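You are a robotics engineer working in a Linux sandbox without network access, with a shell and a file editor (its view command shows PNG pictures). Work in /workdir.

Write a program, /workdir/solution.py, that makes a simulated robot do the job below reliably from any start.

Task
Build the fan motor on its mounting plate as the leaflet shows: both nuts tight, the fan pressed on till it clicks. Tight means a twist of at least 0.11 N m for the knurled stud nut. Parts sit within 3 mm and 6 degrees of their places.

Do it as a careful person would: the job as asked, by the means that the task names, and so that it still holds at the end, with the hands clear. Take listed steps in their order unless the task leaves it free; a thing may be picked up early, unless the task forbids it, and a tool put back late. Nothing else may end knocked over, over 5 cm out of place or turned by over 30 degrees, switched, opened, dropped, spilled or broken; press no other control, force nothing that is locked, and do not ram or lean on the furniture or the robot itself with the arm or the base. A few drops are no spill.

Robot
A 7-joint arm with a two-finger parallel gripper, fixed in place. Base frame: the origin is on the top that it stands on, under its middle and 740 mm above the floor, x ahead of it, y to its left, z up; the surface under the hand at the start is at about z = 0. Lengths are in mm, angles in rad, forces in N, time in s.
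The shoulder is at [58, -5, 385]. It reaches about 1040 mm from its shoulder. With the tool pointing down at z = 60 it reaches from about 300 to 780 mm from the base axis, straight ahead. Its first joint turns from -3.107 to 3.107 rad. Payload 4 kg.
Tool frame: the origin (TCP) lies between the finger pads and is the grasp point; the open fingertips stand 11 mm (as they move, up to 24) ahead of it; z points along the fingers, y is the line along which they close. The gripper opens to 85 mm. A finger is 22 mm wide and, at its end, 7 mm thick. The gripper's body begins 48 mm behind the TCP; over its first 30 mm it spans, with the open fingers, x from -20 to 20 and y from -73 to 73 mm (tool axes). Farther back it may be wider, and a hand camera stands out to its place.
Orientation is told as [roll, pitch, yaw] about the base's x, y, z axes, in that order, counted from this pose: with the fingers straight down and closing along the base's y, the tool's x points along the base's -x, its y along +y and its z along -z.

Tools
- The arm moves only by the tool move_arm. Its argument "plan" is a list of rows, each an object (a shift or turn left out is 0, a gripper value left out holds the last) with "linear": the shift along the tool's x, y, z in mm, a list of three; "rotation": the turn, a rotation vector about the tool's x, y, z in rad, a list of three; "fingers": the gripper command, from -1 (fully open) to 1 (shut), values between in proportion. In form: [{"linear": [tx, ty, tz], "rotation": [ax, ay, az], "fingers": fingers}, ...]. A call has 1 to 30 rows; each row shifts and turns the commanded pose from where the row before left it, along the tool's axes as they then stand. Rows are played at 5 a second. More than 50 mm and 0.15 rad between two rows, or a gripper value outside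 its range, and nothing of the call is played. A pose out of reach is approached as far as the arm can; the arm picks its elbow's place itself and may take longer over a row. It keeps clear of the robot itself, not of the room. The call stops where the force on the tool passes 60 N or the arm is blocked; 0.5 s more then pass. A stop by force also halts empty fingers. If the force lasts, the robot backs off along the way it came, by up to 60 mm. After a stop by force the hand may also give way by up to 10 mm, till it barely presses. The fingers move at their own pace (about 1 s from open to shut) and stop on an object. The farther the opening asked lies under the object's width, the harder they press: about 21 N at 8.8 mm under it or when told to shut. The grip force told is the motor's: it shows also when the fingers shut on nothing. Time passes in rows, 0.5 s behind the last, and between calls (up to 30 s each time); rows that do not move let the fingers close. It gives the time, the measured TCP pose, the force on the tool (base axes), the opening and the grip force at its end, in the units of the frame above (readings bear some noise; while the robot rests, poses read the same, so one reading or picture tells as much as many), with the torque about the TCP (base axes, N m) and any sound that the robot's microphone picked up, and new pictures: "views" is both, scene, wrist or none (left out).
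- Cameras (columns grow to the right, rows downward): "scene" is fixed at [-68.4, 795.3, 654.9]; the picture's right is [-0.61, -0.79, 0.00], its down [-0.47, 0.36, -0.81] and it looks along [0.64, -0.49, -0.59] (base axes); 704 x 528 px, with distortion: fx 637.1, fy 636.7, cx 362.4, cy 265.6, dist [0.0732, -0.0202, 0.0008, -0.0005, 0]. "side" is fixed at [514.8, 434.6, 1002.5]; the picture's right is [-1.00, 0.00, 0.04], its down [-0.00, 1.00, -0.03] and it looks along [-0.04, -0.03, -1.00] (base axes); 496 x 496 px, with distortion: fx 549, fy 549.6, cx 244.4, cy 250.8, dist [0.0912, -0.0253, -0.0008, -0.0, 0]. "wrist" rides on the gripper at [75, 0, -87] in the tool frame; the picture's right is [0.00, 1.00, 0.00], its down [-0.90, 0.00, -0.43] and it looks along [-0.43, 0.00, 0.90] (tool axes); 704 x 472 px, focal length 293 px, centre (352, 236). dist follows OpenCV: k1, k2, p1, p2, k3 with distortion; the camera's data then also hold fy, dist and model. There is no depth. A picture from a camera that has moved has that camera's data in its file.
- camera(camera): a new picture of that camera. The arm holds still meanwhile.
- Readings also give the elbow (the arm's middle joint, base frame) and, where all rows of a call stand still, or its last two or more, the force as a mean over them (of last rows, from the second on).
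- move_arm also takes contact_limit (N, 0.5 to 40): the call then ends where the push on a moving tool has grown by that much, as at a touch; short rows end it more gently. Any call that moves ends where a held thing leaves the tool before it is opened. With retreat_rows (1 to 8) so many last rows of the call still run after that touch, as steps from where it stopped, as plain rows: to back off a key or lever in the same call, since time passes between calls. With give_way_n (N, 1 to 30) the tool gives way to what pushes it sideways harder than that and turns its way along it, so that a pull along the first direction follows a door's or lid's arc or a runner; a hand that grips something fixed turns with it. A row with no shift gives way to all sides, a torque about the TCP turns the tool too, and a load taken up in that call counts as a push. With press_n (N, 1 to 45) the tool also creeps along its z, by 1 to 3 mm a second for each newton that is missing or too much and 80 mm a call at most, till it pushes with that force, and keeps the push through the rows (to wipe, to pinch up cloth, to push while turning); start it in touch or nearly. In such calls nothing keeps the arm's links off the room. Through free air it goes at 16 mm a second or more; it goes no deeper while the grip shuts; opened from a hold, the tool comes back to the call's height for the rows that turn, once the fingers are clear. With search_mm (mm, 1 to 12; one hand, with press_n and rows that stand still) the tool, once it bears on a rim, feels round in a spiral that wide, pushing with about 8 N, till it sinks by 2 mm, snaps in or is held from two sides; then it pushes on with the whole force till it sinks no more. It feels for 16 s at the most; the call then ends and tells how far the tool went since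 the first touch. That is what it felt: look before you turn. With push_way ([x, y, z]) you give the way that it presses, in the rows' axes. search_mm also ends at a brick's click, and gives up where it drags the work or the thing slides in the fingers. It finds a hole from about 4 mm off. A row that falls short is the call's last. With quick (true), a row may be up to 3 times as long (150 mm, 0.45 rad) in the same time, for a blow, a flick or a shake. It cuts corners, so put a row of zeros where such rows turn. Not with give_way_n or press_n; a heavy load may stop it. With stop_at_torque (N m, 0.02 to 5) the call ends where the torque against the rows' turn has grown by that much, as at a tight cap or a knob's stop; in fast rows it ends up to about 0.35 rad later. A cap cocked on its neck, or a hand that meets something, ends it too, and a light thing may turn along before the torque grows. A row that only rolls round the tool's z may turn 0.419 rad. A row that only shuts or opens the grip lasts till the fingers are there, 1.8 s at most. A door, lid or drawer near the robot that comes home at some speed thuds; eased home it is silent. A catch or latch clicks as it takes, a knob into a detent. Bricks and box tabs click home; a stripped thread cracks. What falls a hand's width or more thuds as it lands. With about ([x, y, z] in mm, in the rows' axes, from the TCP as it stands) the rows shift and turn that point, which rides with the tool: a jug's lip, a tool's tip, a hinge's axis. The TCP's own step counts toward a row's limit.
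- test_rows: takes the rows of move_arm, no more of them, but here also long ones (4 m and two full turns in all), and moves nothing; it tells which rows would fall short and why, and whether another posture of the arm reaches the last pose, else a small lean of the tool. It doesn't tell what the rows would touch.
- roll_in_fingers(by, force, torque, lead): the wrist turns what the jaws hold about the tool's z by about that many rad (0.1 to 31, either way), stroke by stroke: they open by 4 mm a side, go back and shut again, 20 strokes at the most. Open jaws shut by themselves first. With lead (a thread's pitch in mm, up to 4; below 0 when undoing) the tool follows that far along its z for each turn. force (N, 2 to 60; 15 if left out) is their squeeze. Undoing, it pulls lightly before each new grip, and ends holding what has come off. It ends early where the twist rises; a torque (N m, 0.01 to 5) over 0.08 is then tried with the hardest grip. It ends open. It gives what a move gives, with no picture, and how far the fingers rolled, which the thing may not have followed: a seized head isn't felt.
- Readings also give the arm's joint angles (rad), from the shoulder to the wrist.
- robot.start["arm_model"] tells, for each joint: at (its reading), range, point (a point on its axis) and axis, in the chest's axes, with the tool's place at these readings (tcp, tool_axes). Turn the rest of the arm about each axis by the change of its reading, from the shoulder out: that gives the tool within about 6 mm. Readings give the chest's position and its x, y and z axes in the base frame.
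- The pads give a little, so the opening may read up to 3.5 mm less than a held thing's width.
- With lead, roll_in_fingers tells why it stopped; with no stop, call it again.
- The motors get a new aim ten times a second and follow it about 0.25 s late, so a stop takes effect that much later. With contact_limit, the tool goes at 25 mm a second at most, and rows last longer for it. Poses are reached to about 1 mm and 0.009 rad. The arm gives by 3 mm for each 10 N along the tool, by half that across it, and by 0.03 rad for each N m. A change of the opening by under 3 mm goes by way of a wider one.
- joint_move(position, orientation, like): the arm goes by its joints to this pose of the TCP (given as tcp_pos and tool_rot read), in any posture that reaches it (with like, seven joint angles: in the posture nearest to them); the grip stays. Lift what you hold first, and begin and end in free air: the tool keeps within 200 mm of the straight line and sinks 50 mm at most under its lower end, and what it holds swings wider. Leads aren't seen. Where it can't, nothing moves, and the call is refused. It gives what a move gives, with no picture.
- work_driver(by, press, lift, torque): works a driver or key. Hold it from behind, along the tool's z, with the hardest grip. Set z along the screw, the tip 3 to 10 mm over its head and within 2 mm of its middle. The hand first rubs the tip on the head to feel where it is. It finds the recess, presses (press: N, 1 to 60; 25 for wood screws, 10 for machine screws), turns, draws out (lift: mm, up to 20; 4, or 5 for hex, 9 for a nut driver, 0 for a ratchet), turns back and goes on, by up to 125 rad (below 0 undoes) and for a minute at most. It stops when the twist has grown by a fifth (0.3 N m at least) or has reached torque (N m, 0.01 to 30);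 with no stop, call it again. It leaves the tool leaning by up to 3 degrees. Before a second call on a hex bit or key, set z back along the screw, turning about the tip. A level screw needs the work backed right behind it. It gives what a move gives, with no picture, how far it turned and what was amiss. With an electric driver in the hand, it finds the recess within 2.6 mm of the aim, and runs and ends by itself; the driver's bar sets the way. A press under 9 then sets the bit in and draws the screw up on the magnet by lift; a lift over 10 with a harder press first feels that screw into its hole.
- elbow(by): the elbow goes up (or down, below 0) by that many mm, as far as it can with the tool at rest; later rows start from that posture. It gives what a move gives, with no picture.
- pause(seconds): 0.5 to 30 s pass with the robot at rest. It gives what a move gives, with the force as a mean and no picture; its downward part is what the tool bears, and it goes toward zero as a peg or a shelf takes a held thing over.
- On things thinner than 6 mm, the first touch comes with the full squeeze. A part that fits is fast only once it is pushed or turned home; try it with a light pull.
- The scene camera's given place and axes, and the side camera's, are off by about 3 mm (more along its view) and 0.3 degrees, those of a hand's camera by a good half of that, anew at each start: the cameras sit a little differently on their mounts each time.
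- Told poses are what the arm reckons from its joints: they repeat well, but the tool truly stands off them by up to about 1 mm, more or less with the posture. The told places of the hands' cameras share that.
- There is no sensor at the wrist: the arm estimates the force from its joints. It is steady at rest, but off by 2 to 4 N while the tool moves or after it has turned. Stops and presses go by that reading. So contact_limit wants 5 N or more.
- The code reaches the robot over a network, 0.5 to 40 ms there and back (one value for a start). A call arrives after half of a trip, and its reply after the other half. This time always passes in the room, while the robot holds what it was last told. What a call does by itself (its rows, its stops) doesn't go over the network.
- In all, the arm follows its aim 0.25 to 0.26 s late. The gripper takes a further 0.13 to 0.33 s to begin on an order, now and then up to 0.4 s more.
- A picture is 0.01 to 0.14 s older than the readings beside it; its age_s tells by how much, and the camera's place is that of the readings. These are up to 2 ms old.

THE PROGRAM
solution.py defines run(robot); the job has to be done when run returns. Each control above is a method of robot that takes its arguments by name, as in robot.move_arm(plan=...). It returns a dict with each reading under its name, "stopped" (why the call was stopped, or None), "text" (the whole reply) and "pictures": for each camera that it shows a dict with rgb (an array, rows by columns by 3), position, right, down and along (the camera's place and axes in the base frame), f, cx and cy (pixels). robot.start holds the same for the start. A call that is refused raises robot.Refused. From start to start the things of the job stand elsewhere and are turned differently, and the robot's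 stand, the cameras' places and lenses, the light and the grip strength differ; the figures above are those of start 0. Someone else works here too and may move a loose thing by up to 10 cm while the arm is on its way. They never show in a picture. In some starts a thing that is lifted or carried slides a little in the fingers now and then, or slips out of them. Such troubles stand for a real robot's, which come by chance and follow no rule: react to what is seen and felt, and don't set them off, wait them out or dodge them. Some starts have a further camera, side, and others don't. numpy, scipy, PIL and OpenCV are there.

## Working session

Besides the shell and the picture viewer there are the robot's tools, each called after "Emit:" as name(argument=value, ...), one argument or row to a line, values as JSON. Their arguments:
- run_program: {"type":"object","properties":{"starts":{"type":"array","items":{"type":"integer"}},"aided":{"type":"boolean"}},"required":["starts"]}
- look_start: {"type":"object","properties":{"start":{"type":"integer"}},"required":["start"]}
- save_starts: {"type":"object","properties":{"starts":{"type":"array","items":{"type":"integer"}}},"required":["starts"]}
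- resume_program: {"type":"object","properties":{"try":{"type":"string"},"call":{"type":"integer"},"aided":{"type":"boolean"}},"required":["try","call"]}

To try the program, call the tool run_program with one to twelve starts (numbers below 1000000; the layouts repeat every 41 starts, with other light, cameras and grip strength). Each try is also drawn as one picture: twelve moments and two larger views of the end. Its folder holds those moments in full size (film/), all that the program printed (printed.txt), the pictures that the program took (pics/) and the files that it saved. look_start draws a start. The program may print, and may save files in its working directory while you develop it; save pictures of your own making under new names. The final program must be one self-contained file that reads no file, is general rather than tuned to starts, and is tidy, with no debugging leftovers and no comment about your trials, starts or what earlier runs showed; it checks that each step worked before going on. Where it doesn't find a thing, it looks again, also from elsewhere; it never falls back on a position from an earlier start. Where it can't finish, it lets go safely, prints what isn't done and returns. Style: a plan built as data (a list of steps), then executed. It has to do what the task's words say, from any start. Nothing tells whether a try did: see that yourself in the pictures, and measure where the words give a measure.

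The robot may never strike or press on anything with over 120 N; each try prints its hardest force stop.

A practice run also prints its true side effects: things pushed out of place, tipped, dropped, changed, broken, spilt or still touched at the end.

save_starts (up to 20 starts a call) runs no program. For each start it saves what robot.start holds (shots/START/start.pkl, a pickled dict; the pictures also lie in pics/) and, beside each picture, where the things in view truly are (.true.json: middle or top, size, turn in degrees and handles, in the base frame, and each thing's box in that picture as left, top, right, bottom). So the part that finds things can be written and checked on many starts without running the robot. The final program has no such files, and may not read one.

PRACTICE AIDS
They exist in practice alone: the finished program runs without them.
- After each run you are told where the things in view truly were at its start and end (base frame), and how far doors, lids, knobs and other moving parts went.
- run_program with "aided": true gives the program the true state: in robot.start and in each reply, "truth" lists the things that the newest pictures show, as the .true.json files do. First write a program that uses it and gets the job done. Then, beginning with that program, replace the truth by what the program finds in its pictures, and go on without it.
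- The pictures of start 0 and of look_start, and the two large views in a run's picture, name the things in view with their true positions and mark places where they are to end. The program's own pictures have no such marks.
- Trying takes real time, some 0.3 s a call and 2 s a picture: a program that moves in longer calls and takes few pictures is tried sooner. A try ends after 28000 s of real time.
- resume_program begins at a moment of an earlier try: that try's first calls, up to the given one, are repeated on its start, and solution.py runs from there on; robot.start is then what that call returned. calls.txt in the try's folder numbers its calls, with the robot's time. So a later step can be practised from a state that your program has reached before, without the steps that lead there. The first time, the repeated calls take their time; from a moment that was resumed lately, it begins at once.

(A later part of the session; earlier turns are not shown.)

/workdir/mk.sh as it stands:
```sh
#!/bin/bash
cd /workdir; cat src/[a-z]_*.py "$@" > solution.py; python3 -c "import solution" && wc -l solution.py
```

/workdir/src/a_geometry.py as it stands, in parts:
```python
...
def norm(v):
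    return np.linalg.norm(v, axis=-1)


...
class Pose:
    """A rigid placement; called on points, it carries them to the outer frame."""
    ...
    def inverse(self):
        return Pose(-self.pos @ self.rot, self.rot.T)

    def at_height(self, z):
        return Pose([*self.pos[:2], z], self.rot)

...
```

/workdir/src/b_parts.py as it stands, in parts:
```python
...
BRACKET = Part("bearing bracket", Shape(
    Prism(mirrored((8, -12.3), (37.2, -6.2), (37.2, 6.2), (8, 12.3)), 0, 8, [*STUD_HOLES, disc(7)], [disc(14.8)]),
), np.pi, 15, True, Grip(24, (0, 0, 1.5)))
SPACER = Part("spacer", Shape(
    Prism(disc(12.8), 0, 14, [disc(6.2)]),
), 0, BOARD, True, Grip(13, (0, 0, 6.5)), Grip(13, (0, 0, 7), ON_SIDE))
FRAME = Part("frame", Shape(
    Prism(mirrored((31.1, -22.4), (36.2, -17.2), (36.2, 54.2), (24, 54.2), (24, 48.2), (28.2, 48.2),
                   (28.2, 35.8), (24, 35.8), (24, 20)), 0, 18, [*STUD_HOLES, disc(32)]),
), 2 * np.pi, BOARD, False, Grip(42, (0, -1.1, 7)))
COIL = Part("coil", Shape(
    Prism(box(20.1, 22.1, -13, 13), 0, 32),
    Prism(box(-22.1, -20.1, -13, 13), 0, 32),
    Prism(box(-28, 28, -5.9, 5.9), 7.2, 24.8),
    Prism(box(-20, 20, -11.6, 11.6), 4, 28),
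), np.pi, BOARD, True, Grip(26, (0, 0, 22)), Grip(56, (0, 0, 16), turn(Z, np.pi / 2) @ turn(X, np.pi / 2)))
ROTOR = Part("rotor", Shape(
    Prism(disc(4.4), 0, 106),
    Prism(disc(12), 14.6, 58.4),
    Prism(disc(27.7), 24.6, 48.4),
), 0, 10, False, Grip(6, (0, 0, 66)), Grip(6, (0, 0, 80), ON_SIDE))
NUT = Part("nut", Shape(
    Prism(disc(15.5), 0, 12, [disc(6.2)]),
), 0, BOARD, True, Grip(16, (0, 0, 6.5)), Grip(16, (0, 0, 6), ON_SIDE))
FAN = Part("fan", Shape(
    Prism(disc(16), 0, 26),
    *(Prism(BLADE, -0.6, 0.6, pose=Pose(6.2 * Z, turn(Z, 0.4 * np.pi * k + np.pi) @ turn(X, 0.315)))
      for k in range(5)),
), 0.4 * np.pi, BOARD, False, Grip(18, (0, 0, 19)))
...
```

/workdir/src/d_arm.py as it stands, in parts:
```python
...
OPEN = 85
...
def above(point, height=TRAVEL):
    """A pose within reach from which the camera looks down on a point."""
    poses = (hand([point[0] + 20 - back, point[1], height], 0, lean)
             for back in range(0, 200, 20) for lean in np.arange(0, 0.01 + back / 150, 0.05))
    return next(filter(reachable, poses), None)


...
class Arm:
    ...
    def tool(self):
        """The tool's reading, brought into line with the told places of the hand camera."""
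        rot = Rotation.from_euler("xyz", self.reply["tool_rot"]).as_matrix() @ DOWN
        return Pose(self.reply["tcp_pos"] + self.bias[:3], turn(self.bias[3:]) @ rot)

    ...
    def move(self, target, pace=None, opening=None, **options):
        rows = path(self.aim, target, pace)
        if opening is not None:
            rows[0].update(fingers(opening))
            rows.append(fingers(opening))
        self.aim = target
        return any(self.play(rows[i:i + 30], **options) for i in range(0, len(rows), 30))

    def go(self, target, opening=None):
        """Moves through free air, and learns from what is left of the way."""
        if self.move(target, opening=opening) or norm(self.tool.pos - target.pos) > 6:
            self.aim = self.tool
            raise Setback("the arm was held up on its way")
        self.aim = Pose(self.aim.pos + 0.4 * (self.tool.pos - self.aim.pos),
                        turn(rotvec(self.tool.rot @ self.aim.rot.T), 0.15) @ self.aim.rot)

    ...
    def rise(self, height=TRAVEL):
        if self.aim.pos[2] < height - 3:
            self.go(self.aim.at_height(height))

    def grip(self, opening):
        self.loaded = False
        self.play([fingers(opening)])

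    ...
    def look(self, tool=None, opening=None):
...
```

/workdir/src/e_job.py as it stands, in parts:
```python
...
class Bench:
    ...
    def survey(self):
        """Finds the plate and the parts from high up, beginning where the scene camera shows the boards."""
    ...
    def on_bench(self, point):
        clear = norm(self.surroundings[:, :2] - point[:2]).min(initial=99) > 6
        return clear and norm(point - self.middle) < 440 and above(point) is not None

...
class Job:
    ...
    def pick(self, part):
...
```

View /workdir/v/a.png

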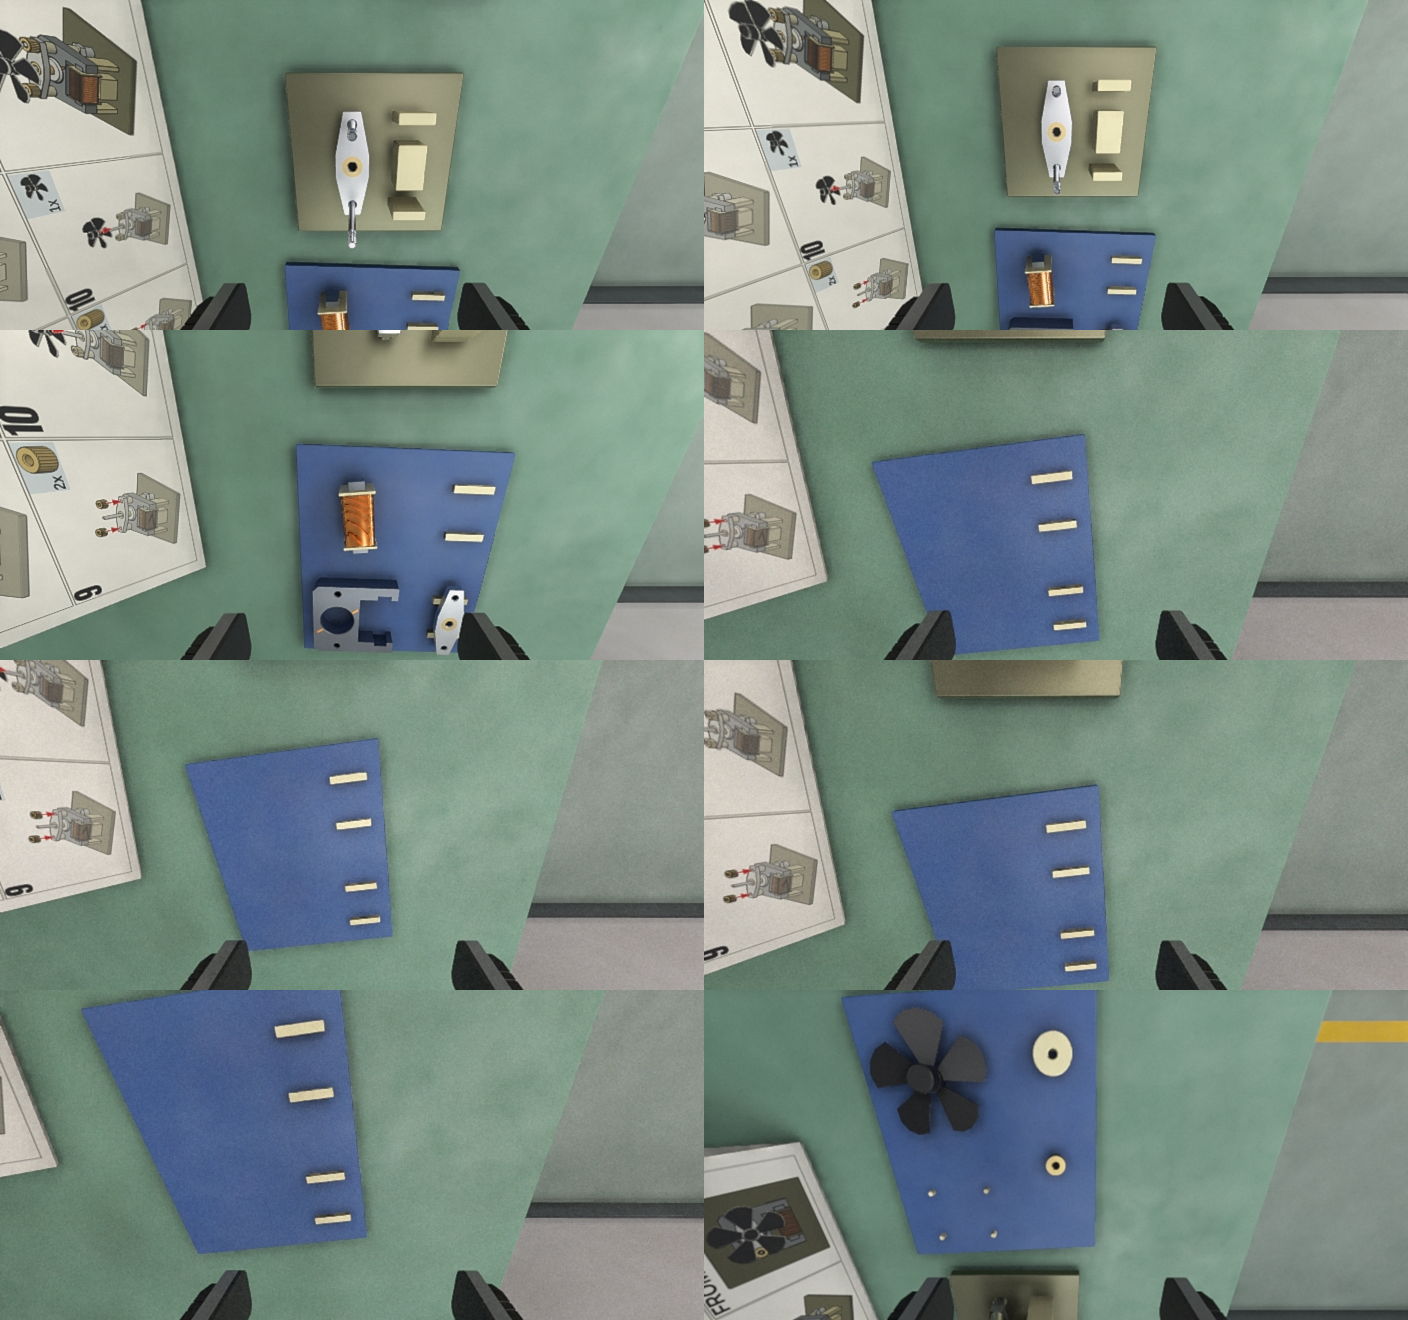

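```bash
cd /workdir && for f in 019_start15 019_start17 015_start15; do grep -B2 -A3 -m1 "left the tool\| w 0\.\| w -0" runs/$f/trace.txt | cut -c1-260; echo; done
cat > drop.py <<'E'

def _drop(robot):
    job=Job(robot); arm,bench=job.arm,job.bench; bench.survey()
    rng=np.random.default_rng(int(robot.start['tcp_pos'][0]*10))
    for k,part in enumerate((SPACER,SPACER,NUT,SPACER,ROTOR,NUT,COIL,BRACKET,FAN,FRAME)):
        _S['tag']=f"{k}{part.name.split()[-1]}"
        try:
            if not bench.sighted[part.name]: continue
            bench.sightings=lambda part:(bench.sighted[part.name].pop(0)[1] for _ in range(min(2,len(bench.sighted[part.name]))))
            job.pick(part); p0=arm.tool.pos
            goal=(bench.plate@Pose([0,0,140])@job.held.inverse()).pos
            s=rng.uniform(-.6,1)
            t=Pose(p0+(goal-p0)*max(s,0)+min(s,0)*150*Z,arm.aim.rot)
            arm.go(t); arm.grip(arm.opening+8); robot.pause(seconds=2); arm.rise()
            n=part.name.split()[-1]; before=[x['centre'] for x in _S['truth'] if n in x['name']]
            arm.look(above(t.pos,200),OPEN)
            T=[x for x in _S['truth'] if n in x['name'] and 'board' not in x['name'] and x['centre'] not in before]
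            if not T: print(_S['tag'],'%.2f'%s,'gone'); continue
            x=min(T,key=lambda x:norm(x['centre']-t.pos)); c=np.array(x['centre'])
            print(_S['tag'],'%.2f'%s,'went',int(norm((c-t.pos)[:2])),'rel',(c-bench.plate.pos).astype(int),'tilt',x['tilt'],x['foot_top_z'])
            if bench.on_bench(c): arm.look(above(c),OPEN)
        except (Setback,Failure) as e:
            print(_S['tag'],e); arm.move(arm.aim.at_height(170)); arm.aim=arm.tool; arm.grip(OPEN)
_run=_drop
E
./mk.sh hook.py drop.py
```

```text
55 108.3 5  [298.7, 308.4, 60.8] [0.0, 0.0, 0.002] e [-0.4  0.9  0.8] F [-0.8, 0.6, -1.2] [-0.19, -0.13, -0.08] w 12.7 31.6 
56 109.6 4  [298.6, 308.5, 166.9] [-0.002, 0.002, 0.002] e [-0.5  1.   0.1] F [0.6, 1.5, -3.1] [-0.16, 0.15, -0.08] w 12.7 32.0 
58 111.7 7  [469.4, 303.9, 166.5] [-0.005, 0.004, 0.01] e [ 0.4  0.7 -0.4] F [-1.5, 0.7, 1.0] [-0.22, -0.11, -0.05] w 0.0 24.0 
59 112.4 1  [469.7, 304.1, 166.8] [-0.005, 0.0, 0.01] e [0.7 0.9 0.3] F [-1.2, 0.6, 0.5] [-0.25, -0.11, -0.05] w 0.0 24.1 ['stopped in row 1: the held thing left the tool; the commanded pose is now the measured one']
60 113.5 1  [469.7, 304.1, 166.8] [-0.005, 0.0, 0.01] e [-0.2  0.9 -0. ] F [-0.9, 0.6, 0.5] [-0.23, -0.09, -0.06] w 10.8 0.0 
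61 114.7 3  [469.5, 304.2, 187.4] [-0.005, 0.0, 0.01] e [-0.4  1.   0.6] F [-1.3, 0.8, -1.7] [-0.17, -0.15, -0.07] w 10.8 0.1 

112 183.8 1  [716.0, 279.0, 33.2] [0.002, -0.002, -0.276] e [ 1.1  0.1 -0.2] F [2.5, -0.1, 0.2] [0.14, 0.27, 0.13] w 42.1 24.6 
113 185.3 5  [715.7, 279.6, 58.9] [-0.003, 0.0, -0.276] e [0.8 0.7 0.5] F [-0.1, 0.0, -4.5] [0.04, 0.06, -0.01] w 42.1 25.0 
114 187.3 4  [715.7, 280.0, 165.8] [-0.002, 0.002, -0.276] e [0.8 1.1 0.5] F [0.6, -0.9, -1.7] [0.01, 0.26, 0.0] w 0.0 20.1 ['stopped in row 4: the held thing left the tool; the commanded pose is now the measured one']
115 188.1 1  [715.7, 279.9, 165.6] [-0.002, 0.002, -0.276] e [ 0.8 -0.2 -0.2] F [0.6, -0.8, -1.9] [0.06, 0.29, 0.01] w 0.0 20.4 
116 189.2 1  [715.7, 279.9, 165.6] [-0.002, 0.002, -0.276] e [ 0.8 -0.2 -0.2] F [0.7, -0.9, -1.9] [0.03, 0.33, 0.02] w 10.9 0.0 
117 190.3 3  [715.4, 279.8, 185.1] [-0.002, 0.002, -0.276] e [ 0.5 -0.3 -0.7] F [0.0, -0.2, -0.7] [0.16, -0.11, 0.08] w 10.9 0.1 

121 182.8 5  [590.3, 286.4, 75.6] [0.0, -0.002, 0.068] e [-0.9  0.2  0.6] F [0.9, 0.1, -3.6] [-0.17, 0.22, -0.03] w 26.0 32.0 
122 184.2 4  [591.3, 286.3, 182.7] [0.0, -0.002, 0.068] e [0.1 0.1 0.7] F [0.5, -1.6, -0.9] [0.29, 0.25, -0.12] w 18.3 0.7 ['heard: thud']
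123 185.2 6  [573.3, 294.4, 182.4] [0.002, 0.0, 0.065] e [133.1 -50.5  -0.6] F [-2.4, -0.2, -0.8] [0.12, -0.26, -0.02] w 0.0 25.8 ['stopped in row 3: the held thing left the tool; the commanded pose is now the measured one']

1083 solution.py
```

Emit:
run_program(
  starts=[21,22,23,24,25],
  aided=true,
)

```text
start 21: the program ran to its end; ended at 331 s after 195 calls; force stops 0; side effects: motor rotor was dropped, not set down; motor coil was dropped, not set down; motor core was dropped, not set down; picture: runs/020_start21/film.png
truly, at the start (base frame, mm): bearing bracket middle [708.0, 374.0, 19.0], turned -179.0 degrees; bearing bracket middle [604.0, 373.0, 19.0], turned -179.0 degrees; stud spacer middle [320.0, 284.0, 15.0], turned -173.0 degrees; stud spacer middle [278.0, 279.0, 15.0], turned -173.0 degrees; stud spacer middle [314.0, 331.0, 15.0], turned -173.0 degrees; stud spacer middle [272.0, 326.0, 15.0], turned -173.0 degrees; laminated motor frame middle [707.0, 284.0, 17.0], turned -179.0 degrees; field coil middle [607.0, 282.0, 24.0], turned -173.0 degrees; rotor middle [170.0, 376.0, 63.0], turned -173.0 degrees; knurled stud nut middle [297.0, 389.0, 14.0], turned -173.0 degrees; knurled stud nut middle [246.0, 383.0, 14.0], turned -173.0 degrees; fan middle [188.0, 290.0, 21.0], turned -173.0 degrees; rotor board middle [234.0, 330.0, 12.0], turned -173.0 degrees; motor mounting plate middle [440.0, 320.0, 52.0], turned 180.0 degrees
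truly, at the end (base frame, mm): bearing bracket middle [708.0, 374.0, 19.0], turned -179.0 degrees; bearing bracket middle [574.0, 415.0, 9.0], turned -22.0 degrees; stud spacer middle [368.0, 327.0, 7.0], turned 104.0 degrees; stud spacer middle [296.0, 276.0, 15.0], turned -63.0 degrees; stud spacer middle [279.0, 298.0, 15.0], turned 48.0 degrees; stud spacer middle [272.0, 326.0, 15.0], turned -173.0 degrees; laminated motor frame middle [707.0, 282.0, 17.0], turned -179.0 degrees; field coil middle [612.0, 214.0, 17.0], turned -87.0 degrees; rotor middle [177.0, 292.0, 26.0], turned 171.0 degrees; knurled stud nut middle [275.0, 350.0, 14.0], turned -170.0 degrees; knurled stud nut middle [310.0, 356.0, 14.0], turned -175.0 degrees; fan middle [183.0, 264.0, 21.0], turned -162.0 degrees; core board middle [657.0, 317.0, 8.0], turned -179.0 degrees; motor mounting plate middle [440.0, 320.0, 52.0], turned 180.0 degrees; motor leaflet middle [465.0, 58.0, 133.0], turned -171.0 degrees
0spacer 0.22 went 43 rel [-71  22   6] tilt 180 [0.0, 14.0]
1spacer -0.10 went 56 rel [-166  -11   13] tilt 90 [5.0, 23.0]
2nut 0.33 went 1 rel [-129   51   13] tilt 0 [8.0, 20.0]
3spacer 0.31 went 33 rel [-143  -28   14] tilt 90 [6.0, 23.0]
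4rotor 0.07 went 80 rel [-262  -12   25] tilt 82 [1.0, 51.0]
5nut no nut is to be seen where the hand can take it
6coil 0.58 went 130 rel [172 -90  16] tilt 90 [-1.0, 36.0]
7bracket 0.37 went 74 rel [134 110   8] tilt 166 [-1.0, 19.0]
8fan no fan is to be seen where the hand can take it
9frame -0.12 went 15 rel [267 -22  16] tilt 0 [8.0, 26.0]

start 22: the program ran to its end; ended at 353 s after 207 calls; force stops 0; side effects: motor rotor was dropped, not set down; motor core was dropped, not set down; motor coil was dropped, not set down; picture: runs/020_start22/film.png
truly, at the start (base frame, mm): bearing bracket middle [769.0, 361.0, 19.0], turned 158.0 degrees; bearing bracket middle [673.0, 400.0, 19.0], turned 158.0 degrees; stud spacer middle [365.0, 242.0, 15.0], turned 173.0 degrees; stud spacer middle [324.0, 247.0, 15.0], turned 173.0 degrees; stud spacer middle [371.0, 288.0, 15.0], turned 173.0 degrees; stud spacer middle [329.0, 293.0, 15.0], turned 173.0 degrees; laminated motor frame middle [733.0, 278.0, 17.0], turned 158.0 degrees; field coil middle [640.0, 315.0, 24.0], turned 164.0 degrees; rotor middle [242.0, 366.0, 63.0], turned 173.0 degrees; knurled stud nut middle [368.0, 349.0, 14.0], turned 173.0 degrees; knurled stud nut middle [317.0, 355.0, 14.0], turned 173.0 degrees; fan middle [239.0, 278.0, 21.0], turned 173.0 degrees; motor mounting plate middle [490.0, 320.0, 52.0], turned 180.0 degrees; rotor board middle [293.0, 306.0, 12.0], turned 173.0 degrees; motor leaflet middle [462.0, 68.0, 133.0], turned -174.0 degrees; core board middle [700.0, 329.0, 8.0], turned 158.0 degrees
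truly, at the end (base frame, mm): bearing bracket middle [769.0, 361.0, 19.0], turned 158.0 degrees; bearing bracket middle [629.0, 415.0, 13.0], turned -16.0 degrees; stud spacer middle [383.0, 258.0, 15.0], turned 144.0 degrees; stud spacer middle [324.0, 246.0, 15.0], turned 177.0 degrees; stud spacer middle [380.0, 306.0, 15.0], turned 154.0 degrees; stud spacer middle [404.0, 302.0, 7.0], turned -164.0 degrees; laminated motor frame middle [679.0, 285.0, 17.0], turned 159.0 degrees; field coil middle [570.0, 354.0, 19.0], turned 102.0 degrees; rotor middle [398.0, 340.0, 15.0], turned 47.0 degrees; knurled stud nut middle [451.0, 319.0, 18.0], turned 157.0 degrees; knurled stud nut middle [348.0, 346.0, 14.0], turned 152.0 degrees; fan middle [296.0, 284.0, 25.0], turned 161.0 degrees; core board middle [700.0, 329.0, 8.0], turned 158.0 degrees; motor mounting plate middle [490.0, 320.0, 52.0], turned -180.0 degrees; motor leaflet middle [462.0, 68.0, 133.0], turned -174.0 degrees; rotor board middle [292.0, 306.0, 12.0], turned 173.0 degrees
0spacer -0.18 went 19 rel [-110    1   15] tilt 180 [8.0, 22.0]
1spacer -0.33 went 23 rel [-108  -46   14] tilt 90 [5.0, 23.0]
2nut 0.66 went 1 rel [-42  14  18] tilt 0 [12.0, 24.0]
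3spacer 0.43 went 5 rel [-87  -2   7] tilt 0 [0.0, 14.0]
4rotor 0.78 went 46 rel [-93  36  15] tilt 95 [-10.0, 40.0]
5nut 0.19 went 2 rel [-143   41   14] tilt 0 [8.0, 20.0]
6coil 0.72 went 58 rel [78 49 19] tilt 59 [-1.0, 38.0]
7bracket 0.16 went 33 rel [137 110  13] tilt 15 [0.0, 27.0]
8fan 0.23 went 3 rel [-195  -20   25] tilt 9 [3.0, 46.0]
9frame 0.21 went 13 rel [187 -19  17] tilt 0 [8.0, 26.0]

start 23: the program ran to its end; ended at 361 s after 207 calls; force stops 0; side effects: none; picture: runs/020_start23/film.png
truly, at the start (base frame, mm): bearing bracket middle [700.0, 359.0, 19.0], turned 175.0 degrees; bearing bracket middle [597.0, 369.0, 19.0], turned 175.0 degrees; stud spacer middle [309.0, 285.0, 15.0], turned 176.0 degrees; stud spacer middle [267.0, 288.0, 15.0], turned 176.0 degrees; stud spacer middle [312.0, 332.0, 15.0], turned 176.0 degrees; stud spacer middle [270.0, 335.0, 15.0], turned 176.0 degrees; laminated motor frame middle [690.0, 270.0, 17.0], turned 175.0 degrees; field coil middle [590.0, 278.0, 24.0], turned -179.0 degrees; rotor middle [178.0, 403.0, 63.0], turned 176.0 degrees; knurled stud nut middle [306.0, 392.0, 14.0], turned 176.0 degrees; knurled stud nut middle [254.0, 396.0, 14.0], turned 176.0 degrees; fan middle [180.0, 314.0, 21.0], turned 176.0 degrees; motor mounting plate middle [440.0, 320.0, 52.0], turned 180.0 degrees; rotor board middle [232.0, 345.0, 12.0], turned 176.0 degrees; motor leaflet middle [451.0, 59.0, 133.0], turned 177.0 degrees; core board middle [643.0, 308.0, 8.0], turned 175.0 degrees
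truly, at the end (base frame, mm): bearing bracket middle [700.0, 359.0, 19.0], turned 175.0 degrees; bearing bracket middle [424.0, 320.0, 24.0], turned 164.0 degrees; stud spacer middle [363.0, 262.0, 7.0], turned -70.0 degrees; stud spacer middle [266.0, 287.0, 15.0], turned 176.0 degrees; stud spacer middle [312.0, 331.0, 15.0], turned 139.0 degrees; stud spacer middle [361.0, 415.0, 7.0], turned 156.0 degrees; laminated motor frame middle [525.0, 302.0, 20.0], turned 169.0 degrees; field coil middle [330.0, 181.0, 16.0], turned -151.0 degrees; rotor middle [295.0, 277.0, 23.0], turned -175.0 degrees; knurled stud nut middle [363.0, 366.0, 8.0], turned 172.0 degrees; knurled stud nut middle [254.0, 396.0, 14.0], turned 168.0 degrees; fan middle [376.0, 395.0, 19.0], turned 15.0 degrees; core board middle [643.0, 308.0, 8.0], turned 175.0 degrees; motor mounting plate middle [440.0, 320.0, 52.0], turned 180.0 degrees; motor leaflet middle [449.0, 49.0, 133.0], turned 179.0 degrees; rotor board middle [232.0, 345.0, 12.0], turned 176.0 degrees
0spacer -0.08 went 0 rel [-128   28   15] tilt 0 [8.0, 22.0]
1spacer 0.40 went 9 rel [-88 -13   7] tilt 90 [-2.0, 16.0]
2nut 0.44 went 11 rel [-73  61   8] tilt 90 [-1.0, 17.0]
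3spacer 0.40 went 92 rel [-80 108   7] tilt 90 [-3.0, 16.0]
4rotor 0.58 went 76 rel [-144  -26   23] tilt 90 [5.0, 40.0]
5nut -0.44 gone
6coil 0.84 went 179 rel [-109 -122   16] tilt 0 [0.0, 32.0]
7bracket 0.84 went 12 rel [21 22 24] tilt 90 [12.0, 36.0]
8fan 0.50 went 107 rel [-63  91  19] tilt 14 [-6.0, 44.0]
9frame 0.66 went 16 rel [85 -1 20] tilt 4 [8.0, 31.0]

start 24: the program ran to its end; ended at 335 s after 188 calls; force stops 0; side effects: none; picture: runs/020_start24/film.png
truly, at the start (base frame, mm): bearing bracket middle [705.0, 365.0, 19.0], turned 180.0 degrees; bearing bracket middle [601.0, 365.0, 19.0], turned 180.0 degrees; stud spacer middle [320.0, 242.0, 15.0], turned 173.0 degrees; stud spacer middle [278.0, 247.0, 15.0], turned 173.0 degrees; stud spacer middle [326.0, 289.0, 15.0], turned 173.0 degrees; stud spacer middle [284.0, 294.0, 15.0], turned 173.0 degrees; laminated motor frame middle [703.0, 275.0, 17.0], turned 180.0 degrees; field coil middle [603.0, 274.0, 24.0], turned -174.0 degrees; rotor middle [196.0, 367.0, 63.0], turned 173.0 degrees; knurled stud nut middle [323.0, 350.0, 14.0], turned 173.0 degrees; knurled stud nut middle [272.0, 356.0, 14.0], turned 173.0 degrees; fan middle [193.0, 279.0, 21.0], turned 173.0 degrees; rotor board middle [247.0, 307.0, 12.0], turned 173.0 degrees
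truly, at the end (base frame, mm): bearing bracket middle [705.0, 365.0, 19.0], turned 180.0 degrees; bearing bracket middle [489.0, 323.0, 16.0], turned -174.0 degrees; stud spacer middle [396.0, 281.0, 19.0], turned 139.0 degrees; stud spacer middle [278.0, 247.0, 15.0], turned 172.0 degrees; stud spacer middle [334.0, 284.0, 17.0], turned 138.0 degrees; stud spacer middle [430.0, 303.0, 19.0], turned 139.0 degrees; laminated motor frame middle [644.0, 300.0, 35.0], turned -152.0 degrees; field coil middle [600.0, 275.0, 24.0], turned -173.0 degrees; rotor middle [390.0, 374.0, 27.0], turned 138.0 degrees; knurled stud nut middle [324.0, 320.0, 14.0], turned 167.0 degrees; knurled stud nut middle [543.0, 356.0, 8.0], turned 53.0 degrees; fan middle [351.0, 223.0, 16.0], turned -5.0 degrees; core board middle [653.0, 309.0, 8.0], turned 180.0 degrees; motor mounting plate middle [440.0, 320.0, 52.0], turned 180.0 degrees; motor leaflet middle [437.0, 70.0, 133.0], turned 178.0 degrees; rotor board middle [247.0, 307.0, 12.0], turned 173.0 degrees
0spacer -0.21 went 8 rel [-106  -18   17] tilt 30 [7.0, 27.0]
1spacer 0.63 went 0 rel [-44 -21  19] tilt 0 [12.0, 26.0]
2nut 0.90 went 128 rel [102  53   8] tilt 90 [-1.0, 17.0]
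3spacer 0.93 went 0 rel [-10   0  19] tilt 0 [12.0, 26.0]
4rotor 0.67 went 58 rel [-50  71  27] tilt 88 [5.0, 50.0]
5nut the fingers met something beside the part
7bracket 0.80 went 18 rel [48 20 16] tilt 0 [12.0, 20.0]
8fan 0.73 went 76 rel [-89 -79  16] tilt 7 [-3.0, 35.0]
9frame 0.24 went 34 rel [203  -2  35] tilt 32 [8.0, 62.0]

start 25: the program ran to its end; ended at 363 s after 197 calls; force stops 0; side effects: none; picture: runs/020_start25/film.png
truly, at the start (base frame, mm): bearing bracket middle [728.0, 348.0, 19.0], turned 177.0 degrees; bearing bracket middle [624.0, 354.0, 19.0], turned 177.0 degrees; stud spacer middle [317.0, 269.0, 15.0], turned 173.0 degrees; stud spacer middle [275.0, 275.0, 15.0], turned 173.0 degrees; stud spacer middle [323.0, 316.0, 15.0], turned 173.0 degrees; stud spacer middle [281.0, 321.0, 15.0], turned 173.0 degrees; laminated motor frame middle [721.0, 258.0, 17.0], turned 177.0 degrees; field coil middle [621.0, 263.0, 24.0], turned -177.0 degrees; rotor middle [193.0, 394.0, 63.0], turned 173.0 degrees; knurled stud nut middle [320.0, 377.0, 14.0], turned 173.0 degrees; knurled stud nut middle [268.0, 383.0, 14.0], turned 173.0 degrees; fan middle [190.0, 306.0, 21.0], turned 173.0 degrees; motor leaflet middle [451.0, 77.0, 133.0], turned -177.0 degrees
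truly, at the end (base frame, mm): bearing bracket middle [728.0, 348.0, 19.0], turned 177.0 degrees; bearing bracket middle [624.0, 354.0, 19.0], turned 178.0 degrees; stud spacer middle [317.0, 269.0, 15.0], turned 177.0 degrees; stud spacer middle [275.0, 274.0, 15.0], turned 173.0 degrees; stud spacer middle [322.0, 317.0, 15.0], turned 161.0 degrees; stud spacer middle [337.0, 312.0, 15.0], turned 150.0 degrees; laminated motor frame middle [722.0, 258.0, 17.0], turned 175.0 degrees; field coil middle [620.0, 263.0, 24.0], turned -172.0 degrees; rotor middle [314.0, 272.0, 28.0], turned 176.0 degrees; knurled stud nut middle [290.0, 373.0, 14.0], turned 173.0 degrees; knurled stud nut middle [449.0, 315.0, 20.0], turned 97.0 degrees; fan middle [349.0, 333.0, 27.0], turned -159.0 degrees; core board middle [673.0, 295.0, 8.0], turned 177.0 degrees; motor mounting plate middle [440.0, 320.0, 52.0], turned 180.0 degrees; motor leaflet middle [451.0, 77.0, 133.0], turned -177.0 degrees
0spacer -0.59 gone
1spacer the fingers met something beside the part
2nut 0.91 went 24 rel [ 8 12 19] tilt 90 [9.0, 31.0]
3spacer 0.35 went 1 rel [-103    9   14] tilt 0 [8.0, 22.0]
4rotor 0.58 went 72 rel [-127  -30   27] tilt 86 [6.0, 50.0]
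5nut the fingers met something beside the part
6coil -0.25 went 2 rel [179 -39  23] tilt 0 [8.0, 40.0]
7bracket -0.02 gone
8fan 0.53 went 38 rel [-91  30  26] tilt 20 [-4.0, 57.0]
9frame -0.26 went 20 rel [281 -44  16] tilt 0 [8.0, 26.0]
```

```bash
cd /workdir; ls; cat mk.sh; wc -l src/*.py
```

```text
base0.py
base1.py
cal.pkl
dev.py
dev1.py
drop.py
hook.py
job2.py
mk.sh
mont.py
pics
runs
shots
solution.py
src
start0
survey.py
t1.py
t2.py
t3.py
t4.py
t5.py
t6.py
tools.py
v
#!/bin/bash
cd /workdir; cat src/[a-z]_*.py "$@" > solution.py; python3 -c "import solution" && wc -l solution.py
  170 src/a_geometry.py
   85 src/b_parts.py
  198 src/c_vision.py
  190 src/d_arm.py
  359 src/e_job.py
 1002 total
```

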